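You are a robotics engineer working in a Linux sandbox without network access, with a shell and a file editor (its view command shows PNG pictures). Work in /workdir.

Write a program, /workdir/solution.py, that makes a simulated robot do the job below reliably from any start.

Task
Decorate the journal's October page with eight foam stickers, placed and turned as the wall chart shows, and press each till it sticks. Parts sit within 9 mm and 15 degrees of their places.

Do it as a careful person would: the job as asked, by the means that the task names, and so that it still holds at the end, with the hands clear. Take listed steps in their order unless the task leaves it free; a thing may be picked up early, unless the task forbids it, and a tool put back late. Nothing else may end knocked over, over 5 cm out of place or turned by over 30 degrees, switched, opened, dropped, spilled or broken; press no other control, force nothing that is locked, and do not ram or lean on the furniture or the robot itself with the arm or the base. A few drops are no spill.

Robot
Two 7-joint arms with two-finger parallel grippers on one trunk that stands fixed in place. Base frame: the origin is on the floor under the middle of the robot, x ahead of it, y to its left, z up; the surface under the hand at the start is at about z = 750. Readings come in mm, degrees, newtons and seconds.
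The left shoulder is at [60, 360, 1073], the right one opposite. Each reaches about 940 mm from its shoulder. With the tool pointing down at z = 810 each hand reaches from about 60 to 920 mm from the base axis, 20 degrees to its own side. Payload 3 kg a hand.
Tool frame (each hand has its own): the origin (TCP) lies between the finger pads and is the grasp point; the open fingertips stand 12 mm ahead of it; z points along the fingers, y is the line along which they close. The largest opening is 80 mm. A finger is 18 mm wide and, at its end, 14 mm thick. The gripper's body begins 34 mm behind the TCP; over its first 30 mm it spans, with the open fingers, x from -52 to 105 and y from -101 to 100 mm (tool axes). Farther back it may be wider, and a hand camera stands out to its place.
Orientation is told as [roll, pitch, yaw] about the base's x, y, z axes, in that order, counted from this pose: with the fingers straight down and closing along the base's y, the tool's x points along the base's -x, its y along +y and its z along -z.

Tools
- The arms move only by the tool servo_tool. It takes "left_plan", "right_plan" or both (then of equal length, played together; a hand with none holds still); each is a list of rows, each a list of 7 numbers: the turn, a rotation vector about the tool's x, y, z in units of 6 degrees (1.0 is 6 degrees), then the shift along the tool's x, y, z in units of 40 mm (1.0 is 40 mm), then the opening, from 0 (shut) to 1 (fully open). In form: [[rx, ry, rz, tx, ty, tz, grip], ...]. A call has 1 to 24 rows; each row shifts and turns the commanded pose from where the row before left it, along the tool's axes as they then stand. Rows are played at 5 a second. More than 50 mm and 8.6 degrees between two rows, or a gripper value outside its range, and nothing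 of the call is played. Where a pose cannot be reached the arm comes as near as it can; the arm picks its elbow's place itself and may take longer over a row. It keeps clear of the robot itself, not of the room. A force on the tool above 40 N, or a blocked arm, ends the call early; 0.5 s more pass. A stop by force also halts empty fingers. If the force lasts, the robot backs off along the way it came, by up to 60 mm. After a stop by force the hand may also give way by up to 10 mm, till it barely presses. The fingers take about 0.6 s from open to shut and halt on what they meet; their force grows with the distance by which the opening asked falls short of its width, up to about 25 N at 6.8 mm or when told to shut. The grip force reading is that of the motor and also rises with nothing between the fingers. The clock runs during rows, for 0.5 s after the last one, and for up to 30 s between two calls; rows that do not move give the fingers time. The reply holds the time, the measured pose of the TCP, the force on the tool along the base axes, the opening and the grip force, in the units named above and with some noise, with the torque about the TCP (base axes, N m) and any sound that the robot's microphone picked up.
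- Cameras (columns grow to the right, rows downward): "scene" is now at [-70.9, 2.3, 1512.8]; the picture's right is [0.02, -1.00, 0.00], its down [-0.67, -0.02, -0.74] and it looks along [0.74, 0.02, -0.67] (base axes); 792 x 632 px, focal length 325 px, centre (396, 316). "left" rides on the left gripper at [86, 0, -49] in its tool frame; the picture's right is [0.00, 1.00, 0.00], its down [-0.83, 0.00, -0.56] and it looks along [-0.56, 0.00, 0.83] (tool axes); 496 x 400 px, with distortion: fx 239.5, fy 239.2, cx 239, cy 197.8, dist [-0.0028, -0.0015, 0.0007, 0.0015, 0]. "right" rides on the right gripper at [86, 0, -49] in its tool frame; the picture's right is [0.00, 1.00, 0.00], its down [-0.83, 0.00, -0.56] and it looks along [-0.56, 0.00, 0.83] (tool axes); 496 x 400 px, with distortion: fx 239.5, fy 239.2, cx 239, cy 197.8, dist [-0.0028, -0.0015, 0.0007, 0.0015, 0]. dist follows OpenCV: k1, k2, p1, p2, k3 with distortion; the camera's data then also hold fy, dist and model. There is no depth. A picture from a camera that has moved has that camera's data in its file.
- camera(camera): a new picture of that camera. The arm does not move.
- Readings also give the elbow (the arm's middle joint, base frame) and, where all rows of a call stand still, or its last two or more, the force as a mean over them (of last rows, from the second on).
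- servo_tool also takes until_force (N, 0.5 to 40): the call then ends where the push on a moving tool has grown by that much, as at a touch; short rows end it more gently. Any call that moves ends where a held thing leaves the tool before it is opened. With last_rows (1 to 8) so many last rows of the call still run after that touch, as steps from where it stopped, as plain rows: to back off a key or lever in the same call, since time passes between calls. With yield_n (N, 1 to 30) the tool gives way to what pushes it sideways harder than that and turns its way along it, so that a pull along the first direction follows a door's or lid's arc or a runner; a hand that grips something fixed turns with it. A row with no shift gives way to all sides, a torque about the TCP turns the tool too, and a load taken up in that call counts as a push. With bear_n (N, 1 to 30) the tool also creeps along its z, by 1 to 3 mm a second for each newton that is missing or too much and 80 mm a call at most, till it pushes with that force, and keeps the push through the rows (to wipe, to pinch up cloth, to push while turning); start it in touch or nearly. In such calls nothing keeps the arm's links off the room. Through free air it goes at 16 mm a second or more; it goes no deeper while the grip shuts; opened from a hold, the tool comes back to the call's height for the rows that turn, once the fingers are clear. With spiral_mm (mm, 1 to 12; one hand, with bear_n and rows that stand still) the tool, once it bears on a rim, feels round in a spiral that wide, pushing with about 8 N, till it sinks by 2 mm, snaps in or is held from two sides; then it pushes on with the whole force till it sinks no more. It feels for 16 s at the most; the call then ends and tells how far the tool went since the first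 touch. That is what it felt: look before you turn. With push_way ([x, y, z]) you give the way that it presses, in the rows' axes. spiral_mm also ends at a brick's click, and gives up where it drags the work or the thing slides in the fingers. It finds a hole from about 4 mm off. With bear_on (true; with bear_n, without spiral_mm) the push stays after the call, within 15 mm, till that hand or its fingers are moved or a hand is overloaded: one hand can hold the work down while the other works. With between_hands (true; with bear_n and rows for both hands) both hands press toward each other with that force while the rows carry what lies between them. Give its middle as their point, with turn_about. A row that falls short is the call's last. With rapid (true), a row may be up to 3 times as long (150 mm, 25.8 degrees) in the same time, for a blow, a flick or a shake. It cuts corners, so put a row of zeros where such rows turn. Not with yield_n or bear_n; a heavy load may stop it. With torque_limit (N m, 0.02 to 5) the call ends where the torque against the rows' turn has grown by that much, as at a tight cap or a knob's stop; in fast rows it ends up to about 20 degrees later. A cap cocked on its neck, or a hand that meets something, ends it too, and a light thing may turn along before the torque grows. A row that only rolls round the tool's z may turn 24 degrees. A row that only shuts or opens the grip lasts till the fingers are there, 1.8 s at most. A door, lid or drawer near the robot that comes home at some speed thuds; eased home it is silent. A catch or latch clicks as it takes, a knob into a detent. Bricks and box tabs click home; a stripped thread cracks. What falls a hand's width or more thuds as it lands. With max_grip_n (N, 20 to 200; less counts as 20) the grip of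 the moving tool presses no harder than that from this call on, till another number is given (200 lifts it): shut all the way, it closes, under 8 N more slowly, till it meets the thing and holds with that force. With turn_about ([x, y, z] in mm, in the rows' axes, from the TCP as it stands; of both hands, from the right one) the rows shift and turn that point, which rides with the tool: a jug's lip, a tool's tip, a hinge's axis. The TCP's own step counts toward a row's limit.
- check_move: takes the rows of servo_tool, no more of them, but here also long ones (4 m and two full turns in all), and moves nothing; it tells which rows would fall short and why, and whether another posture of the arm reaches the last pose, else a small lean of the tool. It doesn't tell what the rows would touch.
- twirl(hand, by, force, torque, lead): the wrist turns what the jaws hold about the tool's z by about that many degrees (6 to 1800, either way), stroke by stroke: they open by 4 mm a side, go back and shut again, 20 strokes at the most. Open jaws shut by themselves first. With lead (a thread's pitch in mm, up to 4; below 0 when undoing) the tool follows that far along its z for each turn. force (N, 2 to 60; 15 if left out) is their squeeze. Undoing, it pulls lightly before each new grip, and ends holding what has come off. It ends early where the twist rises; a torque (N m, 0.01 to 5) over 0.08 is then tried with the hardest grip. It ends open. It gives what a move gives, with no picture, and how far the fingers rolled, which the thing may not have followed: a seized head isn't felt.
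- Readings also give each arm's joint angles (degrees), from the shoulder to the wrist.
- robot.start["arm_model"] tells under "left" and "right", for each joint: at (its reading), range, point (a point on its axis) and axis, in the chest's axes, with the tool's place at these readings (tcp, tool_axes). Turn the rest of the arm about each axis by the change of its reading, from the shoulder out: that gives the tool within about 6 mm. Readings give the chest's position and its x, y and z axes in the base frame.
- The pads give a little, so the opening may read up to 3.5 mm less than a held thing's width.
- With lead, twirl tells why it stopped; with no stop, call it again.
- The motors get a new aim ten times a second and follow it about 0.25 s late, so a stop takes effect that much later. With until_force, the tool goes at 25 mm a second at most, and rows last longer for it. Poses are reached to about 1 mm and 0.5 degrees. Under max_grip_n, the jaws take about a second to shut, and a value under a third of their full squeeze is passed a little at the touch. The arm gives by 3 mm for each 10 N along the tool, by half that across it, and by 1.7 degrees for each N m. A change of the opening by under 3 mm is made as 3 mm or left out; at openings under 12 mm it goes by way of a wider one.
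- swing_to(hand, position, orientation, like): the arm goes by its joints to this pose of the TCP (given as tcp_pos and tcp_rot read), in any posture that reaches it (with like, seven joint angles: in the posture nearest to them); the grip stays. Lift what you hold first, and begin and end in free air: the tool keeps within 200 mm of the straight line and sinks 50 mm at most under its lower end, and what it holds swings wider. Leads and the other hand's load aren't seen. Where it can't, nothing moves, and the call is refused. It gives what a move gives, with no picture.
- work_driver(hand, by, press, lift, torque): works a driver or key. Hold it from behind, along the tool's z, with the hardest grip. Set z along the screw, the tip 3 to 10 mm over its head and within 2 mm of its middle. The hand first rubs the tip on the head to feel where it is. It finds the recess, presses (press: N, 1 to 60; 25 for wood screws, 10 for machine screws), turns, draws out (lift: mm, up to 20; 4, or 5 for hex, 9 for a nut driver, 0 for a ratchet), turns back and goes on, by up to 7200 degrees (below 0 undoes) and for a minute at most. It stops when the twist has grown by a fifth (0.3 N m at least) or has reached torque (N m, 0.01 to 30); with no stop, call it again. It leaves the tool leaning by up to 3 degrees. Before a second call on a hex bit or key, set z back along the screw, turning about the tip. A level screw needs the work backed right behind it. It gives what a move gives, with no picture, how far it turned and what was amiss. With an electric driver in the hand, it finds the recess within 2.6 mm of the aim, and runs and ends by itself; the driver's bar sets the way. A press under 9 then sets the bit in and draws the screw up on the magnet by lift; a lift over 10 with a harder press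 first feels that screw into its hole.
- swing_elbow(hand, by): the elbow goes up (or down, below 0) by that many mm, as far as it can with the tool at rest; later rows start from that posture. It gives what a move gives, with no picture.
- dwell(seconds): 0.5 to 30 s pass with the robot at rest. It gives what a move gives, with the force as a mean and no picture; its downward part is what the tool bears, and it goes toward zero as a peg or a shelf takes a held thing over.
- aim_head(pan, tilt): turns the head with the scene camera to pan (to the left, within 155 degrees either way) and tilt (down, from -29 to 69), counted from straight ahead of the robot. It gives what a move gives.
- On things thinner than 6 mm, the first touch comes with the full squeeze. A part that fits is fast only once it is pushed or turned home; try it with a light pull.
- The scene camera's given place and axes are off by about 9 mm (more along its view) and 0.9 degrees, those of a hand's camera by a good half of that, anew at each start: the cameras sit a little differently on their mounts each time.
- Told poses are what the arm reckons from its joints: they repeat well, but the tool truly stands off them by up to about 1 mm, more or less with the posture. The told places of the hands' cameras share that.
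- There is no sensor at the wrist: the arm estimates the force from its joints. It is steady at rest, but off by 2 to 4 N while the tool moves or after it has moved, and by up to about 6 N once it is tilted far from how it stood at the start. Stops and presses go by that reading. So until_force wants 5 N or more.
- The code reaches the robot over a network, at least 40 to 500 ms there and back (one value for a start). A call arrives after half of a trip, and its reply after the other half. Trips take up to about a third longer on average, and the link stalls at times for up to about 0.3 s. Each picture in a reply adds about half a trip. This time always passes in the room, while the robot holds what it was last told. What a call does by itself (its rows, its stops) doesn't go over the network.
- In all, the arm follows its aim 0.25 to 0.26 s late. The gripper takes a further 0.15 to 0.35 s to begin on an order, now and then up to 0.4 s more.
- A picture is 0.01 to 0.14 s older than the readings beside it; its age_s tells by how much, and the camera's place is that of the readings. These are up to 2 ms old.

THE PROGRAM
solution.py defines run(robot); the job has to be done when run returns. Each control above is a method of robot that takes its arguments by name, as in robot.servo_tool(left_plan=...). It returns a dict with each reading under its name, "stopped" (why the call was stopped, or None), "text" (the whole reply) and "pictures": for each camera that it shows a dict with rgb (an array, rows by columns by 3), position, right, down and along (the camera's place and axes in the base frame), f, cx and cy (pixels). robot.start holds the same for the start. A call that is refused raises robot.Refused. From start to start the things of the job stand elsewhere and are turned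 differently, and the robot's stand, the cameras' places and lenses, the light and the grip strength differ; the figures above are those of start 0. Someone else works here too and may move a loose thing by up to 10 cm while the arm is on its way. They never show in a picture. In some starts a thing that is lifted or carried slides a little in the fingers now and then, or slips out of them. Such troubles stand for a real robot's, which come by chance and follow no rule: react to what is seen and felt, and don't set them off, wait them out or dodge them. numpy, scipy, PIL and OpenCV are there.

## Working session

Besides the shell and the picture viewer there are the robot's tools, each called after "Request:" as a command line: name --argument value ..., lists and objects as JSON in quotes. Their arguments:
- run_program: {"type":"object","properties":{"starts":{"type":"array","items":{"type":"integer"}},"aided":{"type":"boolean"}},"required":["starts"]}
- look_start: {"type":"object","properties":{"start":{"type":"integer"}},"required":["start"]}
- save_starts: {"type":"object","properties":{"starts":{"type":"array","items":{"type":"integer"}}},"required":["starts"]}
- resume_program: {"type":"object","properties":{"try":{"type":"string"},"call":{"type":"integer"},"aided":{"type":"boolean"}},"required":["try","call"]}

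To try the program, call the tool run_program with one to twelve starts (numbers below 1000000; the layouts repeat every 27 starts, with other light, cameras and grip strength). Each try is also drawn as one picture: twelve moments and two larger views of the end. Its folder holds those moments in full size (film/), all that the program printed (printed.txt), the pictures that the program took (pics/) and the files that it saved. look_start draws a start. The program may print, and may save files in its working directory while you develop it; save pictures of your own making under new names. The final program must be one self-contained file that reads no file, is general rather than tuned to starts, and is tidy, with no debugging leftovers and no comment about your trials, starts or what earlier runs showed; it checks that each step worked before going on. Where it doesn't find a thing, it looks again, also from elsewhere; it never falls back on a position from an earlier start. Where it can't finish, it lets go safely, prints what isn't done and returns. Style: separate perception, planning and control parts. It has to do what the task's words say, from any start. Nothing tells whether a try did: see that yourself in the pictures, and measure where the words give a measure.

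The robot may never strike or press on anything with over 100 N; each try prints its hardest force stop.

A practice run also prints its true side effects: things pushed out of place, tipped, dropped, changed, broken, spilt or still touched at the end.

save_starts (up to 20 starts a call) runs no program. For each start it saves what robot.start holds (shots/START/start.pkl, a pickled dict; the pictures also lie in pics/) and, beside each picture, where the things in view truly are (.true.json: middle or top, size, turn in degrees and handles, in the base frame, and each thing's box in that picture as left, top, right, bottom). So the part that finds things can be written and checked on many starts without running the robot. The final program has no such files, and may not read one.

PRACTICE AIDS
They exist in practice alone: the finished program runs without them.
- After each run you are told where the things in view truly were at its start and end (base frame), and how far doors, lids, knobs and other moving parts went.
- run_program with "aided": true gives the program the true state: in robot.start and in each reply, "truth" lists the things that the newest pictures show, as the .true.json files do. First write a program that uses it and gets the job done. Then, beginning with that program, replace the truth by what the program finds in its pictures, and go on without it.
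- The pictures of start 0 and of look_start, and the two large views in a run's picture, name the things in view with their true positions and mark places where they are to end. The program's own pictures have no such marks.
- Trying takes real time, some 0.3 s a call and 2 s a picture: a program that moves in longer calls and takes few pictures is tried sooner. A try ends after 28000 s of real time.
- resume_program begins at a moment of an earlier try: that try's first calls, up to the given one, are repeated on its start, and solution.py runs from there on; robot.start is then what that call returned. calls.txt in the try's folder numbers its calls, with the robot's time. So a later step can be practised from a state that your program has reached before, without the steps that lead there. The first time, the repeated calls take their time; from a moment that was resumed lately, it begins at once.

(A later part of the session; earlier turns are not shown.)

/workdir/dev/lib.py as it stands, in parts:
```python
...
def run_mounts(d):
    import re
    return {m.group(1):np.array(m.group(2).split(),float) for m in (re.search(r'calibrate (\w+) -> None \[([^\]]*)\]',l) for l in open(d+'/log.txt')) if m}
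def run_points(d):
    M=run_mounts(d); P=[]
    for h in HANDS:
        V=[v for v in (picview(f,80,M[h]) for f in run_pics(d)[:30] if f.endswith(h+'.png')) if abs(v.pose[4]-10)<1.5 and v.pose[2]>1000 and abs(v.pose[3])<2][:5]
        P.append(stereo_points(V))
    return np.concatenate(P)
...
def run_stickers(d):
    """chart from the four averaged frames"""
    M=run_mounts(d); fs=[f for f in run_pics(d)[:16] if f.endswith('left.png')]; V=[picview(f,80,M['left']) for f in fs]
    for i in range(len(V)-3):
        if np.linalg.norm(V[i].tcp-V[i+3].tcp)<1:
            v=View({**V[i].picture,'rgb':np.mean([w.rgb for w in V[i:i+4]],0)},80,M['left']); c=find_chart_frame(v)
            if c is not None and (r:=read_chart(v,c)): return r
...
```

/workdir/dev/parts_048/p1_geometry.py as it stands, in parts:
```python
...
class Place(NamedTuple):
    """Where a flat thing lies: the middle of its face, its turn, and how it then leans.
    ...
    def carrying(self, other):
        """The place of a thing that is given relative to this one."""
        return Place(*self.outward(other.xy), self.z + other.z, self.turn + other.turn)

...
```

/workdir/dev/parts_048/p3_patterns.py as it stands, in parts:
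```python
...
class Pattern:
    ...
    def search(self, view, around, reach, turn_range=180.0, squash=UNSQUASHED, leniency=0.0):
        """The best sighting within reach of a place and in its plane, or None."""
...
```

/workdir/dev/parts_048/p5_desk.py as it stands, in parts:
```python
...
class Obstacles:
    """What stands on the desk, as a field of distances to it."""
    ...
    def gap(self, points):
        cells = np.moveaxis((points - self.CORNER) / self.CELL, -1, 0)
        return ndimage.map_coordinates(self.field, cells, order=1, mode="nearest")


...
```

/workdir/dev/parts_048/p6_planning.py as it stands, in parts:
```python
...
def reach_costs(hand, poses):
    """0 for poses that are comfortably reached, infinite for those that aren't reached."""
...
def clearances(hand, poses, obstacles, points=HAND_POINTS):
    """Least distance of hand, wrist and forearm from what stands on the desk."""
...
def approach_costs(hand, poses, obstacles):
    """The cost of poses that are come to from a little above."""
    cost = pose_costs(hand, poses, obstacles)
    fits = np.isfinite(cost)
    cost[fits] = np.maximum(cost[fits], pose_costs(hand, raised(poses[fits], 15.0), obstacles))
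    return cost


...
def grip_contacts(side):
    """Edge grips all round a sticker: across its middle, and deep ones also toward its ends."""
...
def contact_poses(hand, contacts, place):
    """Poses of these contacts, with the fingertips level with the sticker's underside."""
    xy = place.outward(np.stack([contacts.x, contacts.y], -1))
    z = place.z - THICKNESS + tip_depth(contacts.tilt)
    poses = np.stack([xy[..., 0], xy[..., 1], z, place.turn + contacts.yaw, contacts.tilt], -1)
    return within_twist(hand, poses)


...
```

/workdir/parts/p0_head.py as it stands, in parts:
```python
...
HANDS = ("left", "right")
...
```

```bash
cd /workdir && cat parts/p6_planning.py
```

```text
# ---------------------------------------------------------------------------------------------
# Planning: what the arms can reach and where they fit
# ---------------------------------------------------------------------------------------------

SHOULDER = {"left": np.array([60.0, 360.0, 1073.0]), "right": np.array([60.0, -360.0, 1073.0])}
PARKED = {"left": np.array([585.0, 570.0, 1030.0, 0.0, 0.0]),
          "right": np.array([585.0, -570.0, 1030.0, 0.0, 0.0])}
MEETING = {"left": np.array([460.0, 0.0, 1110.0, -135.0, 0.0]),    # here the fingers can cross
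           "right": np.array([460.0, 0.0, 1110.0, 135.0, 0.0])}
PARKED_JOINTS = [-22.0, 5.0, 0.0, 120.0, 0.0, 55.0, -22.0]    # postures with room in all joints
MEETING_JOINTS = [27.0, -3.0, 14.0, 116.0, 0.0, 67.0, -93.0]
HANDS_APART = 290.0     # between the working hand and the parked one
MIDDLE_TWIST = {"left": -45.0, "right": 45.0}   # of the last joint's range, from the arm's plane
MOST_TWIST = 152.0
UPPER_ARM, FOREARM, FOREARM_KINK = 326.6, 392.8, 12.1
WRIST_HEIGHT, WRIST_OFFSET = 207.0, 88.0
LEAST_STRETCH, MOST_STRETCH = 300.0, 712.0      # from shoulder to wrist
TILTS = (0.0, 8.0, -8.0, 14.0, -14.0, 20.0, -20.0, 25.0, -25.0, 32.0, 40.0)
CARRY_Z = RAIL_Z + 34.0
HOVER = 35.0


def box_surface(low, high):
    spans = [np.linspace(a, b, int(np.ceil((b - a) / 16.0)) + 1) for a, b in zip(low, high)]
    points = np.array(list(product(*spans)))
    return points[np.any((points == low) | (points == high), 1)]


# The hand's surface in tool axes: body, side box, camera and its stalk, flange, button housing.
HAND_POINTS = np.concatenate([
    box_surface((-23, -102, -108), (23, 102, -34)),
    box_surface((-52, -16, -80), (-28, 16, -45)),
    box_surface((74, -22, -84), (106, 22, -52)),
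    box_surface((28, -5, -92), (76, 5, -78)),
    *(at_height(45.0 * heading(np.arange(0.0, 360.0, 20.0)), z) for z in (-105, -125, -145, -165)),
    box_surface((-36, -90, -160), (36, -45, -110)),
])
# The fingers with what they may hold, and their tips, which may pass closer over the rack.
FINGER_POINTS = box_surface((-22, -54, -34), (22, 54, -4))
TIP_POINTS = box_surface((-16, -54, TIP_REACH), (16, 54, TIP_REACH))


def subdivided(waypoints, most_mm, most_degrees):
    """Poses along straight legs between waypoints, the first left out."""
    poses = []
    for start, end in zip(waypoints, waypoints[1:]):
        count = max(np.linalg.norm((end - start)[:3]) / most_mm,
                    np.linalg.norm((end - start)[3:]) / most_degrees, 1)
        poses.extend(np.linspace(start, end, int(np.ceil(count)) + 1)[1:])
    return np.array(poses)


def twist_of(hand, poses):
    return poses[..., 3] - bearing(poses[..., :2] - SHOULDER[hand][:2]) - MIDDLE_TWIST[hand]


def within_twist(hand, poses):
    """The same poses, with whole turns added to their yaw as the last joint needs them."""
    twist = twist_of(hand, poses)
    return poses + (wrapped(twist) - twist)[..., None] * [0, 0, 0, 1, 0]


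def posture(hand, poses):
    """With the elbow up: the wrist's place, the forearm's direction, and the wrist's bend."""
    pointing = tool_axes(poses)[..., 2]
    above = poses[:, :3] - WRIST_HEIGHT * pointing
    forearm = level = unit((above - SHOULDER[hand]) * [1, 1, 0])
    for _ in range(3):
        ahead = forearm + 0.5 * level
        ahead = unit(ahead - np.sum(ahead * pointing, 1, keepdims=True) * pointing)
        wrist = above - WRIST_OFFSET * ahead
        span = wrist - SHOULDER[hand]
        stretch = np.linalg.norm(span, axis=1)
        cosine = (FOREARM ** 2 + stretch ** 2 - UPPER_ARM ** 2) / (2 * FOREARM * stretch)
        dip = (np.arccos(np.clip(cosine, -1, 1)) - np.arcsin(span[:, 2] / stretch)
               + np.radians(FOREARM_KINK))
        level = unit(span * [1, 1, 0])
        forearm = level * np.cos(dip)[:, None] - np.outer(np.sin(dip), [0, 0, 1])
    return wrist, forearm, np.degrees(np.arcsin(np.sum(forearm * ahead, 1)))


def reach_costs(hand, poses):
    """0 for poses that are comfortably reached, infinite for those that aren't reached."""
    wrist, _, bend = posture(hand, poses)
    stretch = np.linalg.norm(wrist - SHOULDER[hand], axis=1)
    twist = np.abs(twist_of(hand, poses))
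    apart = np.linalg.norm(poses[:, :2] - PARKED[hand][:2] * [1, -1], axis=1)
    excesses = [stretch - MOST_STRETCH + 22, LEAST_STRETCH + 22 - stretch, 15 - bend,
                twist - MOST_TWIST + 15, HANDS_APART + 22 - apart]
    cost = np.sum((np.maximum(excesses, 0) / 15) ** 2, 0)
    reached = (LEAST_STRETCH < stretch) & (stretch < MOST_STRETCH)
    reached &= (bend > -12) & (twist < MOST_TWIST) & (apart > HANDS_APART)
    return np.where(reached, cost, np.inf)


def clearances(hand, poses, obstacles, points=HAND_POINTS):
    """Least distance of hand, wrist and forearm from what stands on the desk."""
    axes = tool_axes(poses)
    surface = poses[:, None, :3] + points @ axes.transpose(0, 2, 1)
    wrist, forearm, _ = posture(hand, poses)
    balls = [(poses[:, :3] - WRIST_HEIGHT * axes[..., 2], 52), (wrist, 62),
             (wrist - 90 * forearm, 70), (wrist - 180 * forearm, 75)]
    return np.min([obstacles.gap(surface).min(1)]
                  + [obstacles.gap(middle) - radius for middle, radius in balls], 0)


def travel_clearances(hand, poses, obstacles):
    """The same with the fingers, whose tips keep some more room over tall things."""
    tips = poses[:, None, :3] + TIP_POINTS @ tool_axes(poses).transpose(0, 2, 1)
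    tips[..., 2] = np.maximum(tips[..., 2] - 18.0, RAIL_Z + 40.0)
    return np.minimum(clearances(hand, poses, obstacles, np.r_[HAND_POINTS, FINGER_POINTS]),
                      obstacles.gap(tips).min(1))


def pose_costs(hand, poses, obstacles, measure=clearances):
    cost = reach_costs(hand, poses)
    reached = np.isfinite(cost)
    gap = measure(hand, poses[reached], obstacles)
    cost[reached] += np.where(gap > 2, (np.maximum(18 - gap, 0) / 8) ** 3, np.inf)
    return cost


def approach_costs(hand, poses, obstacles):
    """The cost of poses that are come to from a little above."""
    cost = pose_costs(hand, poses, obstacles)
    fits = np.isfinite(cost)
    cost[fits] = np.maximum(cost[fits], pose_costs(hand, raised(poses[fits], 15.0), obstacles))
    return cost


def way_up(hand, pose, rise, obstacles):
    """A pose above another, a little aside if that keeps the hand clearer; and the way's gap."""
    shifts = np.r_[[[0.0, 0.0]], min(0.4 * rise, 20.0) * heading(np.arange(0.0, 360.0, 45.0))]
    tops = raised(pose, rise) + np.pad(shifts, ((0, 0), (0, 3)))
    ways = np.linspace(pose, tops, 7)[1:]
    gaps = clearances(hand, ways.reshape(-1, 5), obstacles).reshape(ways.shape[:2])
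    merit = np.minimum(gaps, 14.0).mean(0) - 0.5 * shifts.any(1)
    best = np.argmax(merit - np.minimum(reach_costs(hand, tops), 50.0))
    return tops[best], gaps[:, best].min()


def hover_over(hand, pose, obstacles):
    """Where the last look before a contact is taken: higher where the camera hangs low."""
    rise = max(HOVER - min(pose[4], 0.0), CARRY_Z + 6.0 - pose[2])
    return way_up(hand, pose, rise, obstacles)[0]


def room_below(poses, obstacles):
    """How far the TCP is from standing over anything taller than the rack."""
    return obstacles.gap(at_height(poses[:, :2], RAIL_Z + 25.0))


def level_route(hand, start, goal, obstacles, floor, margin, berth):
    """Waypoints up to a height, around what stands in the way, and down; or None.

    The hand keeps a margin from all things, and what it holds a berth from being over tall
    ones. Near an end of the route, it need not do better than that end itself.
    """
    ends, gaps = zip(*(way_up(hand, end, max(floor - end[2], 0.0), obstacles)
                       for end in (start, goal)))
    own_gaps = clearances(hand, np.array([start, goal]), obstacles)
    if floor > CARRY_Z and np.any(gaps < np.minimum(own_gaps - 1.5, margin)):
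        return None
    first, last = ends = np.array(ends)
    end_gaps = travel_clearances(hand, ends, obstacles)
    berth = min(berth, *room_below(ends, obstacles) - 1.5)
    strained = np.isinf(reach_costs(hand, ends))

    def passable(one, other):
        poses = subdivided([one, other], 15.0, 6.0)
        from_ends = np.linalg.norm(poses[:, None, :3] - ends[:, :3], axis=2)
        needed = np.minimum(margin, np.min(end_gaps - 1.5 + 0.1 * from_ends, 1))
        excused = np.any(from_ends[:, strained] < 100.0, 1)
        return (np.all(np.isfinite(reach_costs(hand, poses)) | excused)
                and room_below(poses, obstacles).min() >= berth
                and np.all(travel_clearances(hand, poses, obstacles) >= needed))

    if passable(first, last):
        return [first, last, goal]
    rings = (radius * heading(np.arange(0.0, 360.0, 45.0)) for radius in (60, 130, 210, 300))
    shifts = np.pad(np.r_[[[0.0, 0.0]], *rings], ((0, 0), (0, 3)))
    exits = [pose for pose in first + shifts if passable(first, pose)]
    entries = [pose for pose in last + shifts if passable(pose, last)]
    routes = [[first, one, other, last, goal] for one, other in product(exits, entries)]
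    routes.sort(key=lambda route: np.linalg.norm(np.diff(route, axis=0)[:, :3], axis=1).sum())
    return next((route for route in routes if passable(route[1], route[2])), None)


def plan_route(hand, start, goal, obstacles, carrying):
    """Waypoints from one pose to another, as low as the things on the desk allow."""
    berth, over_all = 12.0 if carrying else -np.inf, obstacles.highest + 60.0
    for limits in ((CARRY_Z, 25.0, berth), (CARRY_Z, 14.0, berth), (CARRY_Z + 40, 14.0, berth),
                   (over_all - 65, 14.0, berth), (over_all, 14.0, berth), (over_all, 14.0, -np.inf),
                   (CARRY_Z + 40, 5.0, -np.inf), (CARRY_Z, 5.0, -np.inf)):
        route = level_route(hand, start, goal, obstacles, *limits)
        if route:
            return route
    raise OutOfReach(f"the {hand} arm has no free way")


def aimed_poses(target, distance, yaws, tilts):
    """Poses whose camera has the target at this distance, in the part that no finger hides."""
    poses = np.pad(grid(yaws, tilts).reshape(-1, 2), ((0, 0), (3, 0)))
    slant = np.radians(CAMERA_SLANT - 9.0 - poses[:, 4])
    sight = np.c_[heading(poses[:, 3]) * np.sin(slant)[:, None], -np.cos(slant)]
    poses[:, :3] = target - distance * sight - tool_axes(poses) @ CAMERA_AT
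    return poses


def plan_view(hand, target, distance, obstacles, like, steadiness=0.3):
    """Cost and pose of a steep, clear view of a point, turned not far from a given pose."""
    yaws = like[3] + np.arange(-180.0, 180.0, 15.0)
    tilts = np.r_[like[4], np.arange(-15.0, 31.0, 10.0)]
    farther = np.array([1.0, 1.2, 1.45])
    poses = np.concatenate([aimed_poses(target, distance * by, yaws, tilts) for by in farther])
    poses = within_twist(hand, poses)
    cost = pose_costs(hand, poses, obstacles, travel_clearances)
    cost += np.repeat(4.0 * (farther - 1), len(poses) // len(farther))
    cost += ((CAMERA_SLANT - 9.0 - poses[:, 4]) / 30) ** 2
    cost += steadiness * np.abs(poses[:, 3:] - like[3:]) @ [1 / 60, 1 / 20]
    eyes = poses[:, :3] + tool_axes(poses) @ CAMERA_AT
    sight_lines = target + np.linspace(0.25, 0.95, 12)[:, None, None] * (eyes - target)
    cost += 3.0 * np.clip(1.0 - obstacles.gap(sight_lines).min(0) / 15.0, 0.0, 1.0)
    cost[poses[:, 2] < target[2] + 50] = np.inf
    return cost.min(), poses[cost.argmin()]


# ---------------------------------------------------------------------------------------------
# Planning: how the fingers meet a sticker
# ---------------------------------------------------------------------------------------------

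PICK_PLAY = 4.5      # between a finger that comes down and the sticker beside it
RELEASE_PLAY = 2.0   # the same when the finger leaves
SQUASH = 6.0         # the most by which the opening asked falls short of a sticker's width
DEPTHS = (0.0, 2.5, 5.0, 7.5)     # of the fingertips under a sticker that they take
LIFTS = (0.0, THICKNESS + 1.0)    # of fingertips that let go: on the page, or over neighbours
PAD_SWELL = 1.5      # by which a pad stands out behind its tip, where deep grips hold
POOR_HOLD = 20.0     # the cost of a grip that the sticker will hardly stay in
TABLE_COST = 8.0     # of laying a sticker down off the page
HANDING_DEPTH = 5.0  # of the fingertips that take a sticker from the other hand

# A contact: the TCP's place and the hand's yaw in the sticker's axes, the hand's tilt, how deep
# the fingers go under the sticker, the span that they must clear, and the sticker's width
# between the pads.
CONTACT = np.dtype([(name, float) for name in
                    ("x", "y", "yaw", "tilt", "depth", "span", "width", "cost")])


def alone(contact):
    return np.rec.array([tuple(contact)], CONTACT)


def tip_span(tilt, height):
    """From where to where a finger reaches ahead of the TCP, up to a height over its tip."""
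    angle = np.radians(np.maximum(np.abs(tilt), 1e-3))
    edge = FINGER_HALF_WIDTH * np.cos(angle) - TIP_REACH * np.sin(angle)
    near = edge - np.minimum(height / np.tan(angle), 2 * FINGER_HALF_WIDTH * np.cos(angle))
    far = edge + height * np.tan(angle)
    return np.where(tilt >= 0, [near, far], [-far, -near])


def tilt_cost(tilt):
    return (tilt / (22.0 if tilt > 0 else 16.0)) ** 2


def flanks(outline, yaw):
    """Functions for how far a sticker reaches to the left and to the right of a hand's heading."""
    ahead, left = turned(outline, -yaw).T
    order = np.roll(np.arange(len(ahead)), -ahead.argmin())
    split = ahead[order].argmax()
    sides = sorted((order[:split + 1], order[:split - 1:-1]), key=lambda side: -left[side].mean())
    return [lambda at, side=side, sign=sign: np.interp(at, ahead[side], sign * left[side])
            for side, sign in zip(sides, (1, -1))]


def holding_costs(sides, swivelled, stations):
    """For pads at rows of stations along the flanks: how readily the sticker gets out of them."""
    bearing_at, slopes, lengths, width = [], [], [], 0.0
    for flank in sides:
        reach = flank(stations)
        dent = np.maximum(reach - reach.max(1, keepdims=True) + 2.0, 0)
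        share = dent / dent.sum(1, keepdims=True)
        bearing_at.append(np.sum(share * stations, 1))
        slopes.append(np.sum(share * (flank(stations + 1) - flank(stations - 1)) / 2, 1))
        lengths.append(dent.mean(1) / 2.0 * np.ptp(stations[0]))
        width += reach.max(1)
    skew = (bearing_at[0] - bearing_at[1]) / np.maximum(width, 1.0)
    slide = np.maximum(np.abs(slopes[0] + skew), np.abs(slopes[1] - skew))
    narrowest = np.min([one(stations).max(1) + other(stations).max(1)
                        for one, other in swivelled], 0)
    cost = ((slide / 0.2) ** 2 + 1.85 * np.maximum(width - narrowest, 0)
            + 1.0 - np.max(lengths, 0) / 24 - np.min(lengths, 0) / 36)
    cost = (cost + ndimage.maximum_filter1d(cost, 5)) / 2    # the hand may be a little off
    return cost + 1.5 * np.maximum(cost - 2.0, 0) + (np.mean(bearing_at, 0) / 10) ** 2


@lru_cache(maxsize=None)
def grip_contacts(side):
    """Edge grips all round a sticker: across its middle, and deep ones also toward its ends."""
    contacts, middles = [], np.arange(-18.0, 18.1, 1.5)
    across_middle, *toward_ends = (np.abs(middles - middle) <= reach for middle, reach in
                                   ((0, 6), (-10, 1), (10, 1), (-14, 1), (14, 1)))
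    for yaw in np.arange(0.0, 360.0, 6.0):
        left, right = flanks(side.outline, yaw)
        swivelled = [flanks(side.outline, yaw + by) for by in (-10, -5, 5, 10)]
        ahead = turned(side.outline, -yaw)[:, 0]
        off_the_end = (middles < ahead.min() + 6.0) | (middles > ahead.max() - 6.0)
        for tilt, depth in product(TILTS, DEPTHS):
            # Where nothing supports an edge, only a pad that reaches under it can hold it.
            pad = np.linspace(*tip_span(tilt, depth - 1.0 if depth else 2.5), 13)
            tcps = middles - pad.mean()
            costs = holding_costs((left, right), swivelled, tcps[:, None] + pad)
            for part in [across_middle, *(toward_ends if depth else [])]:
                allowed = np.where(part & ~off_the_end, costs, np.inf)
                cost, tcp = allowed.min(), tcps[allowed.argmin()]
                if depth and cost > (POOR_HOLD if part is across_middle else 12.0):
                    continue
                # A poor grip on a sticker that lies flat at least turns it toward a better one.
                cost = min(cost, POOR_HOLD + 0.2 * (cost - POOR_HOLD), 1.5 * POOR_HOLD)
                reaches = left(tcp + pad).max(), right(tcp + pad).max()
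                aside = (reaches[0] - reaches[1]) / 2
                swept = tcp + np.linspace(*tip_span(tilt, depth + 4.5) + [-1.5, 1.5], 13)
                span = 2 * max(left(swept).max() - aside, right(swept).max() + aside)
                contacts.append((*turned([tcp, aside], yaw), yaw, tilt, depth,
                                 span + 2 * PAD_SWELL * (depth > 0), sum(reaches),
                                 cost + tilt_cost(tilt) + 0.04 * depth * (depth - 11.5)))
    return np.rec.array(contacts, CONTACT)


def press_contacts():
    """Ways to set the shut fingertips on a sticker's middle, or close to it."""
    ways = product(np.arange(0.0, 360.0, 6.0), TILTS, (0.0, -3.0, 3.0, -6.0, 6.0))
    return np.rec.array([(*turned([aside - tip_span(tilt, 0.5).mean(), 0.0], yaw), yaw, tilt,
                          0, 0, 0, tilt_cost(tilt) + (aside / 4.0) ** 2)
                         for yaw, tilt, aside in ways], CONTACT)


def contact_poses(hand, contacts, place):
    """Poses of these contacts, with the fingertips level with the sticker's underside."""
    xy = place.outward(np.stack([contacts.x, contacts.y], -1))
    z = place.z - THICKNESS + tip_depth(contacts.tilt)
    poses = np.stack([xy[..., 0], xy[..., 1], z, place.turn + contacts.yaw, contacts.tilt], -1)
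    return within_twist(hand, poses)


def finger_costs(contacts, poses, clutter, play):
    """Cost of bringing the fingertips close to low things, given as points on their tops."""
    tips = poses[:, 2:3] - tip_depth(poses[:, 4:])
    near = np.linalg.norm(clutter[:, :2] - poses[:, :2].mean(0), axis=1) < 70
    clutter = clutter[near & (clutter[:, 2] > tips.min() + 1.0)]
    ahead, left = np.moveaxis(turned(clutter[:, :2] - poses[:, None, :2], -poses[:, 3:4]), -1, 0)
    over_tips = clutter[:, 2] - tips
    back, front = tip_span(poses[:, 4:], np.maximum(over_tips, 0.0) + 0.5)
    inner = (contacts.width[:, None] - SQUASH) / 2
    outer = contacts.span[:, None] / 2 + play + FINGER_THICKNESS
    gaps = np.max([back - ahead, ahead - front, inner - np.abs(left), np.abs(left) - outer], 0)
    gap = np.where(over_tips > 1.0, gaps, np.inf).min(1, initial=10.0)
    return np.where(gap > 0.5, (np.maximum(5.0 - gap, 0) / 2) ** 2, 40.0 - 5.0 * gap)


class Surroundings(NamedTuple):
    obstacles: Obstacles
    clutter: np.ndarray     # points on the tops of the low things that the fingers must keep off


def on_rail(place):
    return abs(place.z - RAIL_Z - THICKNESS) < 0.01


def picking_costs(hand, grips, place, around):
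    """Only on a rail can the fingers reach under a sticker; else its ends may duck under them."""
    if on_rail(place):
        overhang = np.maximum(grips.width - 20.0, 0.0)
        cost = (grips.depth == 0) * (3.0 + (grips.tilt / 9.0) ** 2 + (overhang / 4.5) ** 2)
    else:
        cost = np.where(grips.depth == 0, 0.0, np.inf)
    poses = contact_poses(hand, grips, place)
    poses[:, 2] -= grips.depth
    fits = np.isfinite(cost)
    cost[fits] += approach_costs(hand, poses[fits], around.obstacles)
    fits = np.isfinite(cost)
    if fits.any():
        cost[fits] += finger_costs(grips[fits], poses[fits], around.clutter, PICK_PLAY)
    return cost


def leaning_costs(grips, place, level):
    """The cost of gripping a leaning sticker as if it lay at a level place.

    Both edges between the pads should stand well over the fingertips, and about equally high.
    """
    if not place.lean:
        return np.zeros(len(grips))
    ahead = heading(place.turn + grips.yaw)
    pads = turned(np.c_[grips.x, grips.y], place.turn)
    pads += ahead * tip_span(grips.tilt, 2.5).mean(0)[:, None]
    half = turned(ahead, 90.0) * grips.width[:, None] / 2
    edges = place.on_face(np.array([pads + half, pads - half]))[..., 2]
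    hold = edges.min(0) - level.z + THICKNESS
    slope = np.ptp(edges, axis=0) / grips.width
    cost = (np.maximum(5.5 - hold, 0) / 1.2) ** 2 + (slope / 0.15) ** 2
    on_pads = (hold > 1.5) & (hold < PAD_HEIGHT - 2.0)
    return np.where(on_pads, cost + (place.offset_from(level)[0] / 5.0) ** 2, np.inf)


def release_costs(grips, poses, around):
    """For each of the lifts: the cost of letting go there, with the fall that follows."""
    return np.array([finger_costs(grips, raised(poses, lift), around.clutter, RELEASE_PLAY)
                     + lift * (lift + 2 * grips.depth) / 30.0 for lift in LIFTS])


def laying_costs(hand, grips, place, around):
    poses = contact_poses(hand, grips, place)
    cost = approach_costs(hand, poses, around.obstacles)
    fits = np.isfinite(cost)
    if fits.any():
        cost[fits] += release_costs(grips[fits], poses[fits], around).min(0)
    return cost


def offering_pose(hand, grip):
    """The pose in which an upturned hand holds a sticker out, level, to the other."""
    return MEETING[hand] + [0.0, 0.0, 0.0, 0.0, grip.tilt - 180.0]


def offered(pose, grip):
    """In an upturned hand that took a sticker by its back: the face's place, and the fingertips."""
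    frame = hand_place(raised(pose, tip_depth(grip.tilt)))
    middle = turned([grip.x, grip.y], -grip.yaw) * [1, -1]
    ahead = -np.linspace(*tip_span(grip.tilt, THICKNESS + HANDING_DEPTH), 7)
    aside = (grip.width - SQUASH) / 2 + np.linspace(0.0, 24.0, 7)
    fingertips = frame.outward(grid(ahead, np.r_[aside, -aside]).reshape(-1, 2))
    return frame.carrying(Place(*middle, 0.0, 180.0 + grip.yaw)), at_height(fingertips, frame.z)


def receiving_costs(hand, grips, place, fingertips):
    """The costs of gripping a sticker between the other hand's fingertips."""
    fits = (grips.tilt == 0) & (grips.depth == HANDING_DEPTH)
    poses = raised(contact_poses(hand, grips[fits], place), -HANDING_DEPTH)
    cost = np.full(len(grips), np.inf)
    cost[fits] = (finger_costs(grips[fits], poses, fingertips, PICK_PLAY)
                  + reach_costs(hand, poses) + ((poses[:, 3] - MEETING[hand][3]) / 90.0) ** 2)
    return cost


@lru_cache(maxsize=None)
def handing_costs(sticker):
    """For each grip on a sticker's back, the cost of the best that the other hand can add."""
    def least(grip):
        offer = offered(offering_pose("left", grip), grip)
        return np.min(on_face.cost + receiving_costs("right", on_face, *offer))

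    on_face = grip_contacts(sticker.face)
    return np.array([np.inf if grip.depth or abs(grip.tilt) > 25 else least(grip)
                     for grip in grip_contacts(sticker.back)])


def plan_sweep(lane, around):
    """A hand, and its poses on the longest stretch of a lane that its shut fingers can follow."""
    contacts = np.rec.array([(0, 0, yaw, tilt, 0, 0, 0, 0)
                             for yaw, tilt in product((90, 270, 0, 180), TILTS)], CONTACT)
    stretches = [(None, [])]
    for hand in HANDS:
        clear = np.array([picking_costs(hand, contacts, place, around) < 10.0 for place in lane])
        for contact, along in zip(contacts, clear.T):
            stretches += [(hand, [contact_poses(hand, contact, place) for place in lane[part]])
                          for part, in ndimage.find_objects(ndimage.label(along)[0])]
    return max(stretches, key=lambda stretch: len(stretch[1]))


class Choice(NamedTuple):
    cost: float
    hand: str
    contact: np.record


def cheapest(costs, contacts):
    """The best of the contacts, given their costs for each hand."""
    return min((Choice(cost.min(), hand, contacts[cost.argmin()]) for hand, cost in costs.items()),
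               key=lambda choice: choice.cost)


def plan_transfer(grips, at_source, at_end, rests, around, direct_cost, relay_cost):
    """The cost of taking a sticker to its end, from each hand's costs there and at its source.

    With it comes the next move: a choice of grip and, where no grip suits both places, the
    resting place on which the sticker is first laid, else None.
    """
    def leg(known, other_costs, rest, keep):
        choices = []
        for hand in HANDS:
            best = np.argsort(known[hand])[:keep]
            cost = known[hand][best] + other_costs(hand, grips[best], rest, around)
            choices.append(cheapest({hand: cost}, grips[best]))
        return min(choices, key=lambda choice: choice.cost)

    firsts = {hand: grips.cost + at_source[hand] for hand in HANDS}
    seconds = {hand: np.where(grips.depth, np.inf, grips.cost + at_end[hand]) for hand in HANDS}
    direct = cheapest({hand: firsts[hand] + at_end[hand] for hand in HANDS}, grips)
    total, best = direct.cost + direct_cost, (direct, None)
    least = sum(min(map(np.min, costs.values())) for costs in (firsts, seconds))
    for rest in rests:
        detour = relay_cost + TABLE_COST * (rest.z < PAGE_Z)
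        if total <= least + detour + 0.3:
            break
        first = leg(firsts, laying_costs, rest, 40)
        cost = detour + first.cost + leg(seconds, picking_costs, rest, 30).cost
        if cost < total:
            total, best = cost, (first, rest)
    return total, best
```

```bash
cd /workdir && cat parts/p5_desk.py | sed -n 1,110p; cat > dev/t_4026.py <<'E'
exec(open('/workdir/dev/lib.py').read())
import re
for d in sys.argv[1:]:
    d='/workdir/runs/'+d
    M=run_mounts(d); st,let=run_stickers(d); P=run_points(d); O=Obstacles(P)
    pg=[l for l in open(d+'/log.txt') if 'note_page' in l]
    print(d,pg[1][:150].strip())
    page=Place(*map(float,re.search(r'\(([^)]*)\)\s*$',pg[1]).group(1).split())) if re.search(r'\(([^)]*)\)\s*$',pg[1]) else None
    s=st[2]; goal=page.carrying(s.goal); G=grip_contacts(s.face); G=G[(G.depth==0)]
    for hand in HANDS:
        poses=contact_poses(hand,G,goal); rc=reach_costs(hand,poses); gap=clearances(hand,poses,O)
        c=G.cost+approach_costs(hand,poses,O)
        for i in np.argsort(c)[:4]: print(hand,'yaw',G.yaw[i],'tilt',G.tilt[i],'cost %.1f reach %.1f gap %.1f total %.1f'%(G.cost[i],rc[i],gap[i],c[i]))
        if hand=='left':
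            for i in np.nonzero(np.isin(G.yaw,(288,294,300))&(G.tilt<=-20))[0]: print('   ',G.yaw[i],G.tilt[i],'cost %.1f reach %.1f gap %.1f'%(G.cost[i],rc[i],gap[i]))
E
grep -m3 note_page runs/048_start4026/log.txt
```

```text
# ---------------------------------------------------------------------------------------------
# Perception: the desk
# ---------------------------------------------------------------------------------------------

def stereo_points(views):
    """Points of the scene that the first view and its close neighbours agree upon."""
    def detail(view):
        surroundings = cv2.GaussianBlur(view.colour, (0, 0), 4.0)
        return view.colour - surroundings * np.float32([0.5, 0.5, 0.8])

    main, others = views[0], views[1:]
    size = main.rgb.shape[1::-1]
    reference, layers = detail(main), [np.dstack([detail(view), view.free]) for view in others]
    anchors = np.float32(size) * np.float32([[0.2, 0.2], [0.8, 0.2], [0.8, 0.7], [0.2, 0.7]])
    levels = main.eye[2] - 1 / np.linspace(1 / (main.eye[2] - TABLE_Z + 30), 1 / 150.0, 80)
    costs = []
    for z in levels:
        on_level, misfits = at_height(main.on_level(anchors, z), z), []
        for view, layer in zip(others, layers):
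            warp = cv2.getPerspectiveTransform(np.float32(view.pixels(on_level)), anchors)
            warped = cv2.warpPerspective(layer, warp, size)
            misfit = np.minimum(np.abs(warped[..., :3] - reference).sum(2), 0.4)
            misfit[warped[..., 3] < 0.99] = 0.4
            misfits.append(cv2.GaussianBlur(misfit, (0, 0), 2))
        costs.append(np.sort(misfits, 0)[:3].mean(0))
    costs = np.array(costs)
    best = costs.argmin(0)
    elsewhere = np.abs(np.arange(len(levels))[:, None, None] - best) > 3
    sure = costs.min(0) < 0.75 * np.where(elsewhere, costs, np.inf).min(0)
    sure &= (main.free > 0) & (ndimage.median_filter(best, 5) == best)
    rows, columns = np.nonzero(cv2.morphologyEx(np.uint8(sure), cv2.MORPH_OPEN, disc(3)))
    heights = levels[best[rows, columns]]
    return at_height(main.on_level(np.c_[columns, rows], heights[:, None]), heights)


class Obstacles:
    """What stands on the desk, as a field of distances to it."""

    CELL = 4.0
    CORNER = np.array([280.0, -640.0, TABLE_Z])
    SHAPE = (200, 330, 66)

    def __init__(self, points):
        points = points[points[:, 2] > TABLE_Z + 23]
        for radius, least in ((10, 25), (60, 150)):    # stray points are false matches
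            company = cKDTree(points).query_ball_point(points, radius, return_length=True)
            points = points[company >= least]
        tall = points[:, 2] > TABLE_Z + 75
        levels = TABLE_Z + self.CELL * np.arange(self.SHAPE[2])
        low = cv2.morphologyEx(self.heights_of(points[~tall]), cv2.MORPH_CLOSE, disc(9))
        solid = levels <= low[..., None]
        # A bunch of thin tall things counts as one block, as some of them may not have shown.
        # They fan out from their holder, so the block narrows downward.
        tops = self.heights_of(points[tall])
        bunches, count = ndimage.label(cv2.dilate(np.uint8(tops > TABLE_Z), disc(9)))
        for bunch in ((bunches == label) & (tops > TABLE_Z) for label in range(1, count + 1)):
            hull = cv2.convexHull(np.int32(np.argwhere(bunch)[:, ::-1]))
            block = cv2.fillConvexPoly(np.zeros(bunch.shape, np.uint8), hull, 1)
            depth = ndimage.distance_transform_edt(block) * self.CELL
            under_top = tops[bunch].max() - levels
            narrowing = np.minimum(2.0 + 0.13 * under_top, 0.25 * depth.max())
            solid |= (under_top >= 0) & (depth[..., None] > narrowing)
        self.highest = levels[solid.any((0, 1))].max()
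        self.field = np.float32(ndimage.distance_transform_edt(~solid) - 0.5) * self.CELL

    def heights_of(self, points):
        cells = np.round((points - self.CORNER) / self.CELL).astype(int)[:, :2]
        inside = np.all((cells >= 0) & (cells < self.SHAPE[:2]), 1)
        heights = np.full(self.SHAPE[:2], TABLE_Z, np.float32)
        np.maximum.at(heights, tuple(cells[inside].T), points[inside, 2])
        return heights

    def gap(self, points):
        cells = np.moveaxis((points - self.CORNER) / self.CELL, -1, 0)
        return ndimage.map_coordinates(self.field, cells, order=1, mode="nearest")


def green_patches(view):
    """Middles of rack-sized green areas on the desk, the largest first."""
    cell = 4.0
    ahead = view.on_level([view.lens[:2, 2]], RACK_FLOOR_Z)[0]
    plane = ahead + grid(np.arange(-300, 300, cell), np.arange(-400, 400, cell))
    points = at_height(plane, RACK_FLOOR_Z)
    seen = view.sample(view.free, points) > 0.99
    redness = view.sample(view.colour, points)[..., 0]
    green = np.uint8(seen & (redness < np.median(redness[seen]) - 0.3))
    labels, count = ndimage.label(cv2.morphologyEx(green, cv2.MORPH_CLOSE, disc(11)))
    patches = sorted((plane[labels == label] for label in range(1, count + 1)), key=len)[::-1]
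    return [(patch.min(0) + patch.max(0)) / 2 for patch in patches if len(patch) * cell ** 2 > 5000]


def loose_things(views, middle, reach, known):
    """Points of the table around a middle that look bare in none of the views.

    What the known things, given as points on their tops, cover in a view is left out.
    """
    span = np.arange(-reach, reach)
    plane, z = middle + grid(span, span), TABLE_Z + THICKNESS
    points, odd = at_height(plane, z), True
    for view in views:
        covered = np.zeros(plane.shape[:2], np.uint8)
        drop = (view.eye[2] - z) / (view.eye[2] - known[:, 2:])
        behind = view.eye[:2] + drop * (known[:, :2] - view.eye[:2])
        cells = np.round(np.r_[known[:, :2], behind] - plane[0, 0]).astype(int)
        covered[tuple(cells[np.all((cells >= 0) & (cells < len(span)), 1)].T)] = 1
        covered = cv2.morphologyEx(cv2.dilate(covered, disc(9)), cv2.MORPH_CLOSE, disc(11))
        seen = (covered == 0) & (view.sample(view.free, points) > 0.99)
        if not seen.any():
  54.4 c39       note_page View -> True None (605.3 129.5 757.0 -0.0) []
 109.9 c59           note_page View -> True right (603.7 129.7 757.0 -0.7) [([605.0, 130.0, 753.0], -90.0)]
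 129.2 c69       note_page View -> True right (604.1 129.7 757.0 -0.4) []
```

```bash
cd /workdir && cat > dev/t_4026.py <<'E'
exec(open('/workdir/dev/lib.py').read())
import re
for d in sorted(glob.glob('/workdir/runs/048_start*')):
    M=run_mounts(d); st,let=run_stickers(d); P=run_points(d); O=Obstacles(P)
    pg=[l for l in open(d+'/log.txt') if 'note_page' in l and 'True' in l]
    page=Place(*map(float,re.search(r'\(([^)]*)\)',pg[1]).group(1).split()))
    print(d[-4:],np.array(page[:4]), 'goal',np.array(st[2].goal[:4]))
    s=st[2]; goal=page.carrying(s.goal); G=grip_contacts(s.face); G=G[(G.depth==0)]
    for hand in HANDS:
        poses=contact_poses(hand,G,goal); rc=reach_costs(hand,poses); gap=clearances(hand,poses,O)
        c=G.cost+approach_costs(hand,poses,O)
        for i in np.argsort(c)[:2]: 
            if np.isfinite(c[i]): print('  ',hand,'yaw',G.yaw[i],'tilt',G.tilt[i],'cost %.1f reach %.1f gap %.1f total %.1f'%(G.cost[i],rc[i],gap[i],c[i]))
        if hand=='left' and d.endswith('4026'):
            for i in np.nonzero(np.isin(G.yaw,(288,294,300,306))&(G.tilt<=-14))[0]: print('      ',G.yaw[i],G.tilt[i],'cost %.1f reach %.1f gap %.1f'%(G.cost[i],rc[i],gap[i]))
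E
python3 dev/t_4026.py; for s in 4024 4025 4026 4027 4028 4029 4030 4031 4032 4033 4034 4035; do echo $s $(grep ' lay .*ice lolly' runs/048_start$s/log.txt | tail -1 | sed 's/ \+/ /g' | cut -c1-130); grep 'locate ice lolly' runs/048_start$s/log.txt | tail -1 | sed 's/ \+/ /g'; done
```

```text
4024 [606.7 230.6 757.    0.1] goal [ 71.93 -49.63   4.     0.  ]
   left yaw 294.0 tilt -25.0 cost 4.1 reach 0.0 gap 11.3 total 5.1
   left yaw 300.0 tilt -25.0 cost 3.5 reach 0.0 gap 8.8 total 5.9
4025 [604.5 131.  757.    0.1] goal [ 72.14 -49.8    4.     0.  ]
   left yaw 294.0 tilt -25.0 cost 4.9 reach 0.0 gap 4.6 total 9.8
   left yaw 300.0 tilt -25.0 cost 3.5 reach 0.0 gap 3.0 total 10.8
   right yaw 294.0 tilt -25.0 cost 4.9 reach 0.9 gap 4.6 total 10.6
   right yaw 300.0 tilt -25.0 cost 3.5 reach 0.1 gap 3.0 total 10.9
4026 [603.7 129.7 757.   -0.7] goal [ 72.06 -49.73   4.     0.  ]
   left yaw 294.0 tilt -25.0 cost 4.2 reach 0.0 gap 5.3 total 10.2
   left yaw 288.0 tilt -25.0 cost 10.1 reach 0.0 gap 7.3 total 13.8
       288.0 -14.0 cost 7.2 reach 0.0 gap -0.5
       288.0 -20.0 cost 8.2 reach 0.0 gap 3.1
       288.0 -25.0 cost 10.1 reach 0.0 gap 7.3
       294.0 -14.0 cost 2.5 reach 0.0 gap -2.0
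       294.0 -20.0 cost 3.4 reach 0.0 gap 1.0
       294.0 -25.0 cost 4.2 reach 0.0 gap 5.3
       300.0 -14.0 cost 1.6 reach 0.0 gap -2.0
       300.0 -20.0 cost 2.5 reach 0.0 gap -2.0
       300.0 -25.0 cost 3.5 reach 0.0 gap 2.0
       306.0 -14.0 cost 3.4 reach 0.0 gap -2.0
       306.0 -20.0 cost 4.8 reach 0.0 gap -2.0
       306.0 -25.0 cost 5.6 reach 0.1 gap 1.0
   right yaw 294.0 tilt -25.0 cost 4.2 reach 0.8 gap 5.3 total 10.9
   right yaw 312.0 tilt -25.0 cost 9.3 reach 0.0 gap 5.2 total 13.5
4027 [606.2 179.3 757.    0.1] goal [ 72.02 -49.67   4.     0.  ]
   left yaw 294.0 tilt -25.0 cost 4.3 reach 0.0 gap 4.9 total 10.1
   left yaw 300.0 tilt -25.0 cost 3.5 reach 0.0 gap 4.4 total 10.4
   right yaw 312.0 tilt -25.0 cost 8.3 reach 1.6 gap 4.6 total 15.6
4028 [604.3 129.4 757.   -0.2] goal [ 71.92 -49.65   4.     0.  ]
   left yaw 294.0 tilt -25.0 cost 4.4 reach 0.0 gap 6.9 total 7.3
   left yaw 300.0 tilt -25.0 cost 3.5 reach 0.0 gap 6.5 total 7.7
   right yaw 300.0 tilt -25.0 cost 3.5 reach 0.1 gap 6.5 total 7.7
   right yaw 294.0 tilt -25.0 cost 4.4 reach 0.8 gap 6.9 total 8.0
4029 [603.7 229.3 757.    0. ] goal [ 71.98 -49.7    4.     0.  ]
   left yaw 294.0 tilt -25.0 cost 4.3 reach 0.0 gap 11.3 total 5.2
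   left yaw 300.0 tilt -25.0 cost 3.4 reach 0.0 gap 9.7 total 5.3
4030 [603.7 177.1 757.   -0.4] goal [ 72.01 -49.7    4.     0.  ]
   left yaw 300.0 tilt -25.0 cost 3.5 reach 0.0 gap 5.8 total 7.7
   left yaw 294.0 tilt -25.0 cost 4.8 reach 0.0 gap 6.5 total 8.5
   right yaw 312.0 tilt -25.0 cost 9.0 reach 1.1 gap 6.9 total 13.6
   right yaw 330.0 tilt -25.0 cost 7.8 reach 0.0 gap 3.5 total 14.4
4031 [604.8 278.2 757.   -0.7] goal [ 71.99 -49.7    4.     0.  ]
   left yaw 294.0 tilt -25.0 cost 4.4 reach 0.0 gap 7.8 total 8.1
   left yaw 300.0 tilt -25.0 cost 3.5 reach 0.0 gap 5.6 total 9.1
4032 [606.  230.5 757.    0.1] goal [ 72.04 -49.77   4.     0.  ]
   left yaw 300.0 tilt -25.0 cost 3.5 reach 0.0 gap 7.1 total 6.7
   left yaw 294.0 tilt -25.0 cost 4.7 reach 0.0 gap 7.6 total 7.0
4033 [605.  332.2 757.    0.2] goal [ 72.04 -49.64   4.     0.  ]
   left yaw 294.0 tilt -25.0 cost 4.2 reach 0.0 gap 6.8 total 8.4
   left yaw 300.0 tilt -25.0 cost 3.5 reach 0.0 gap 4.5 total 9.8
4034 [606.1 180.3 757.    0.1] goal [ 71.9  -49.66   4.     0.  ]
   left yaw 294.0 tilt -25.0 cost 4.2 reach 0.0 gap 5.9 total 9.7
   left yaw 300.0 tilt -25.0 cost 3.5 reach 0.0 gap 3.9 total 11.0
   right yaw 330.0 tilt -25.0 cost 7.9 reach 0.0 gap 5.6 total 12.0
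   right yaw 312.0 tilt -25.0 cost 10.5 reach 1.7 gap 5.5 total 17.2
4035 [605.1 279.4 757.   -0.2] goal [ 72.13 -49.78   4.     0.  ]
   left yaw 300.0 tilt -25.0 cost 3.4 reach 0.0 gap 6.0 total 8.7
   left yaw 294.0 tilt -25.0 cost 5.3 reach 0.0 gap 7.3 total 9.4
4024 438.9 c214 lay left ice lolly <x-2.0 y1.3 yaw294 t-25 d0.0 o28.7 w28.1 c4.1> (71.9 -49.6 4.0 0.0)
1031.5 c496 locate ice lolly -> (679.5 178.8 761.0 -4.0) off [1.97 4.14] TRUE (679.6 180.6 761.0 -4.0) tilt 0 err(hand axes) [ 1.7 -0.5] 0
4025 384.0 c189 lay right ice lolly <x-1.1 y-0.0 yaw300 t-25 d0.0 o27.7 w27.6 c3.5> (72.1 -49.8 4.0 0.0)
 887.8 c448 locate ice lolly -> (680.0 77.5 761.0 1.5) off [1.44 1.10] TRUE (678.8 79.5 761.0 1.0) tilt 0 err(hand axes) [2.3 0.6] 0
4026 437.7 c215 lay left ice lolly <x-1.9 y1.5 yaw288 t-25 d0.0 o30.6 w28.8 c10.1> (72.1 -49.7 4.0 0.0)
 958.9 c514 locate ice lolly -> (680.5 77.3 761.0 -10.6) off [2.64 10.88] TRUE (680.5 78.8 761.0 -11.0) tilt 0 err(hand axes) [ 1.4 -0.5] 0
4027 431.2 c198 lay left ice lolly <x-2.0 y1.3 yaw294 t-25 d0.0 o28.9 w28.3 c4.3> (72.0 -49.7 4.0 0.0)
1013.7 c473 locate ice lolly -> (681.7 129.3 761.0 -2.8) off [3.16 3.35] TRUE (682.7 128.5 761.0 -3.0) tilt 0 err(hand axes) [-1. -0.9] 0
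4028 431.1 c213 lay left ice lolly <x-2.0 y1.3 yaw294 t-25 d0.0 o29.0 w28.3 c4.4> (71.9 -49.6 4.0 0.0)
 954.3 c480 locate ice lolly -> (680.5 81.1 761.0 -3.1) off [0.64 3.73] TRUE (679.7 80.5 761.0 -3.0) tilt 0 err(hand axes) [-0.2 1. ] -0
4029 386.7 c188 lay left ice lolly <x-1.9 y1.3 yaw294 t-25 d0.0 o28.8 w28.0 c4.3> (72.0 -49.7 4.0 0.0)
1540.2 c832 locate ice lolly -> (684.8 178.5 761.0 -0.6) off [1.71 1.71] TRUE (683.6 179.6 761.0 -1.0) tilt 0 err(hand axes) [1.3 1. ] 0
4030 468.2 c193 lay left ice lolly <x-1.8 y1.3 yaw300 t-25 d0.0 o27.9 w27.8 c3.5> (72.0 -49.7 4.0 0.0)
1027.0 c429 locate ice lolly -> (681.0 130.8 761.0 0.7) off [1.65 0.35] TRUE (679.8 130.5 761.0 1.0) tilt 0 err(hand axes) [-0.1 1.3] -0
4031 454.6 c215 lay left ice lolly <x-2.0 y1.3 yaw294 t-25 d0.0 o29.0 w28.2 c4.4> (72.0 -49.7 4.0 0.0)
1103.5 c519 locate ice lolly -> (683.0 229.4 761.0 -4.8) off [1.79 5.18] TRUE (680.6 230.6 761.0 -5.0) tilt 0 err(hand axes) [1.7 2.1] 0
4032 363.3 c172 lay left ice lolly <x-1.8 y1.3 yaw300 t-25 d0.0 o27.9 w27.8 c3.5> (72.0 -49.8 4.0 0.0)
1014.6 c487 locate ice lolly -> (679.9 183.4 761.0 0.9) off [0.71 0.37] TRUE (680.8 181.4 761.0 1.0) tilt 0 err(hand axes) [-2.1 -0.2] -0
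4033 450.4 c220 lay left ice lolly <x-2.0 y1.3 yaw294 t-25 d0.0 o28.8 w28.1 c4.2> (72.0 -49.6 4.0 0.0)
3577.5 c1970 locate ice lolly -> (679.8 279.8 761.0 -2.9) off [1.42 3.75] TRUE (681.6 279.6 761.0 -3.0) tilt 0 err(hand axes) [-1.8 0.2] 0
4034 574.3 c296 lay left ice lolly <x-2.0 y1.3 yaw294 t-25 d0.0 o28.8 w28.1 c4.2> (71.9 -49.7 4.0 0.0)
1141.2 c593 locate ice lolly -> (680.4 130.1 761.0 -2.9) off [1.06 3.21] TRUE (678.7 129.6 761.0 -3.0) tilt 0 err(hand axes) [-0.1 1.7] 0
4035 398.6 c185 lay left ice lolly <x-1.8 y1.3 yaw300 t-25 d0.0 o28.0 w28.0 c3.4> (72.1 -49.8 4.0 0.0)
 920.2 c431 locate ice lolly -> (679.9 231.8 761.0 1.4) off [1.51 0.98] TRUE (680.8 230.4 761.0 2.0) tilt 0 err(hand axes) [-1.6 0. ] -1
```

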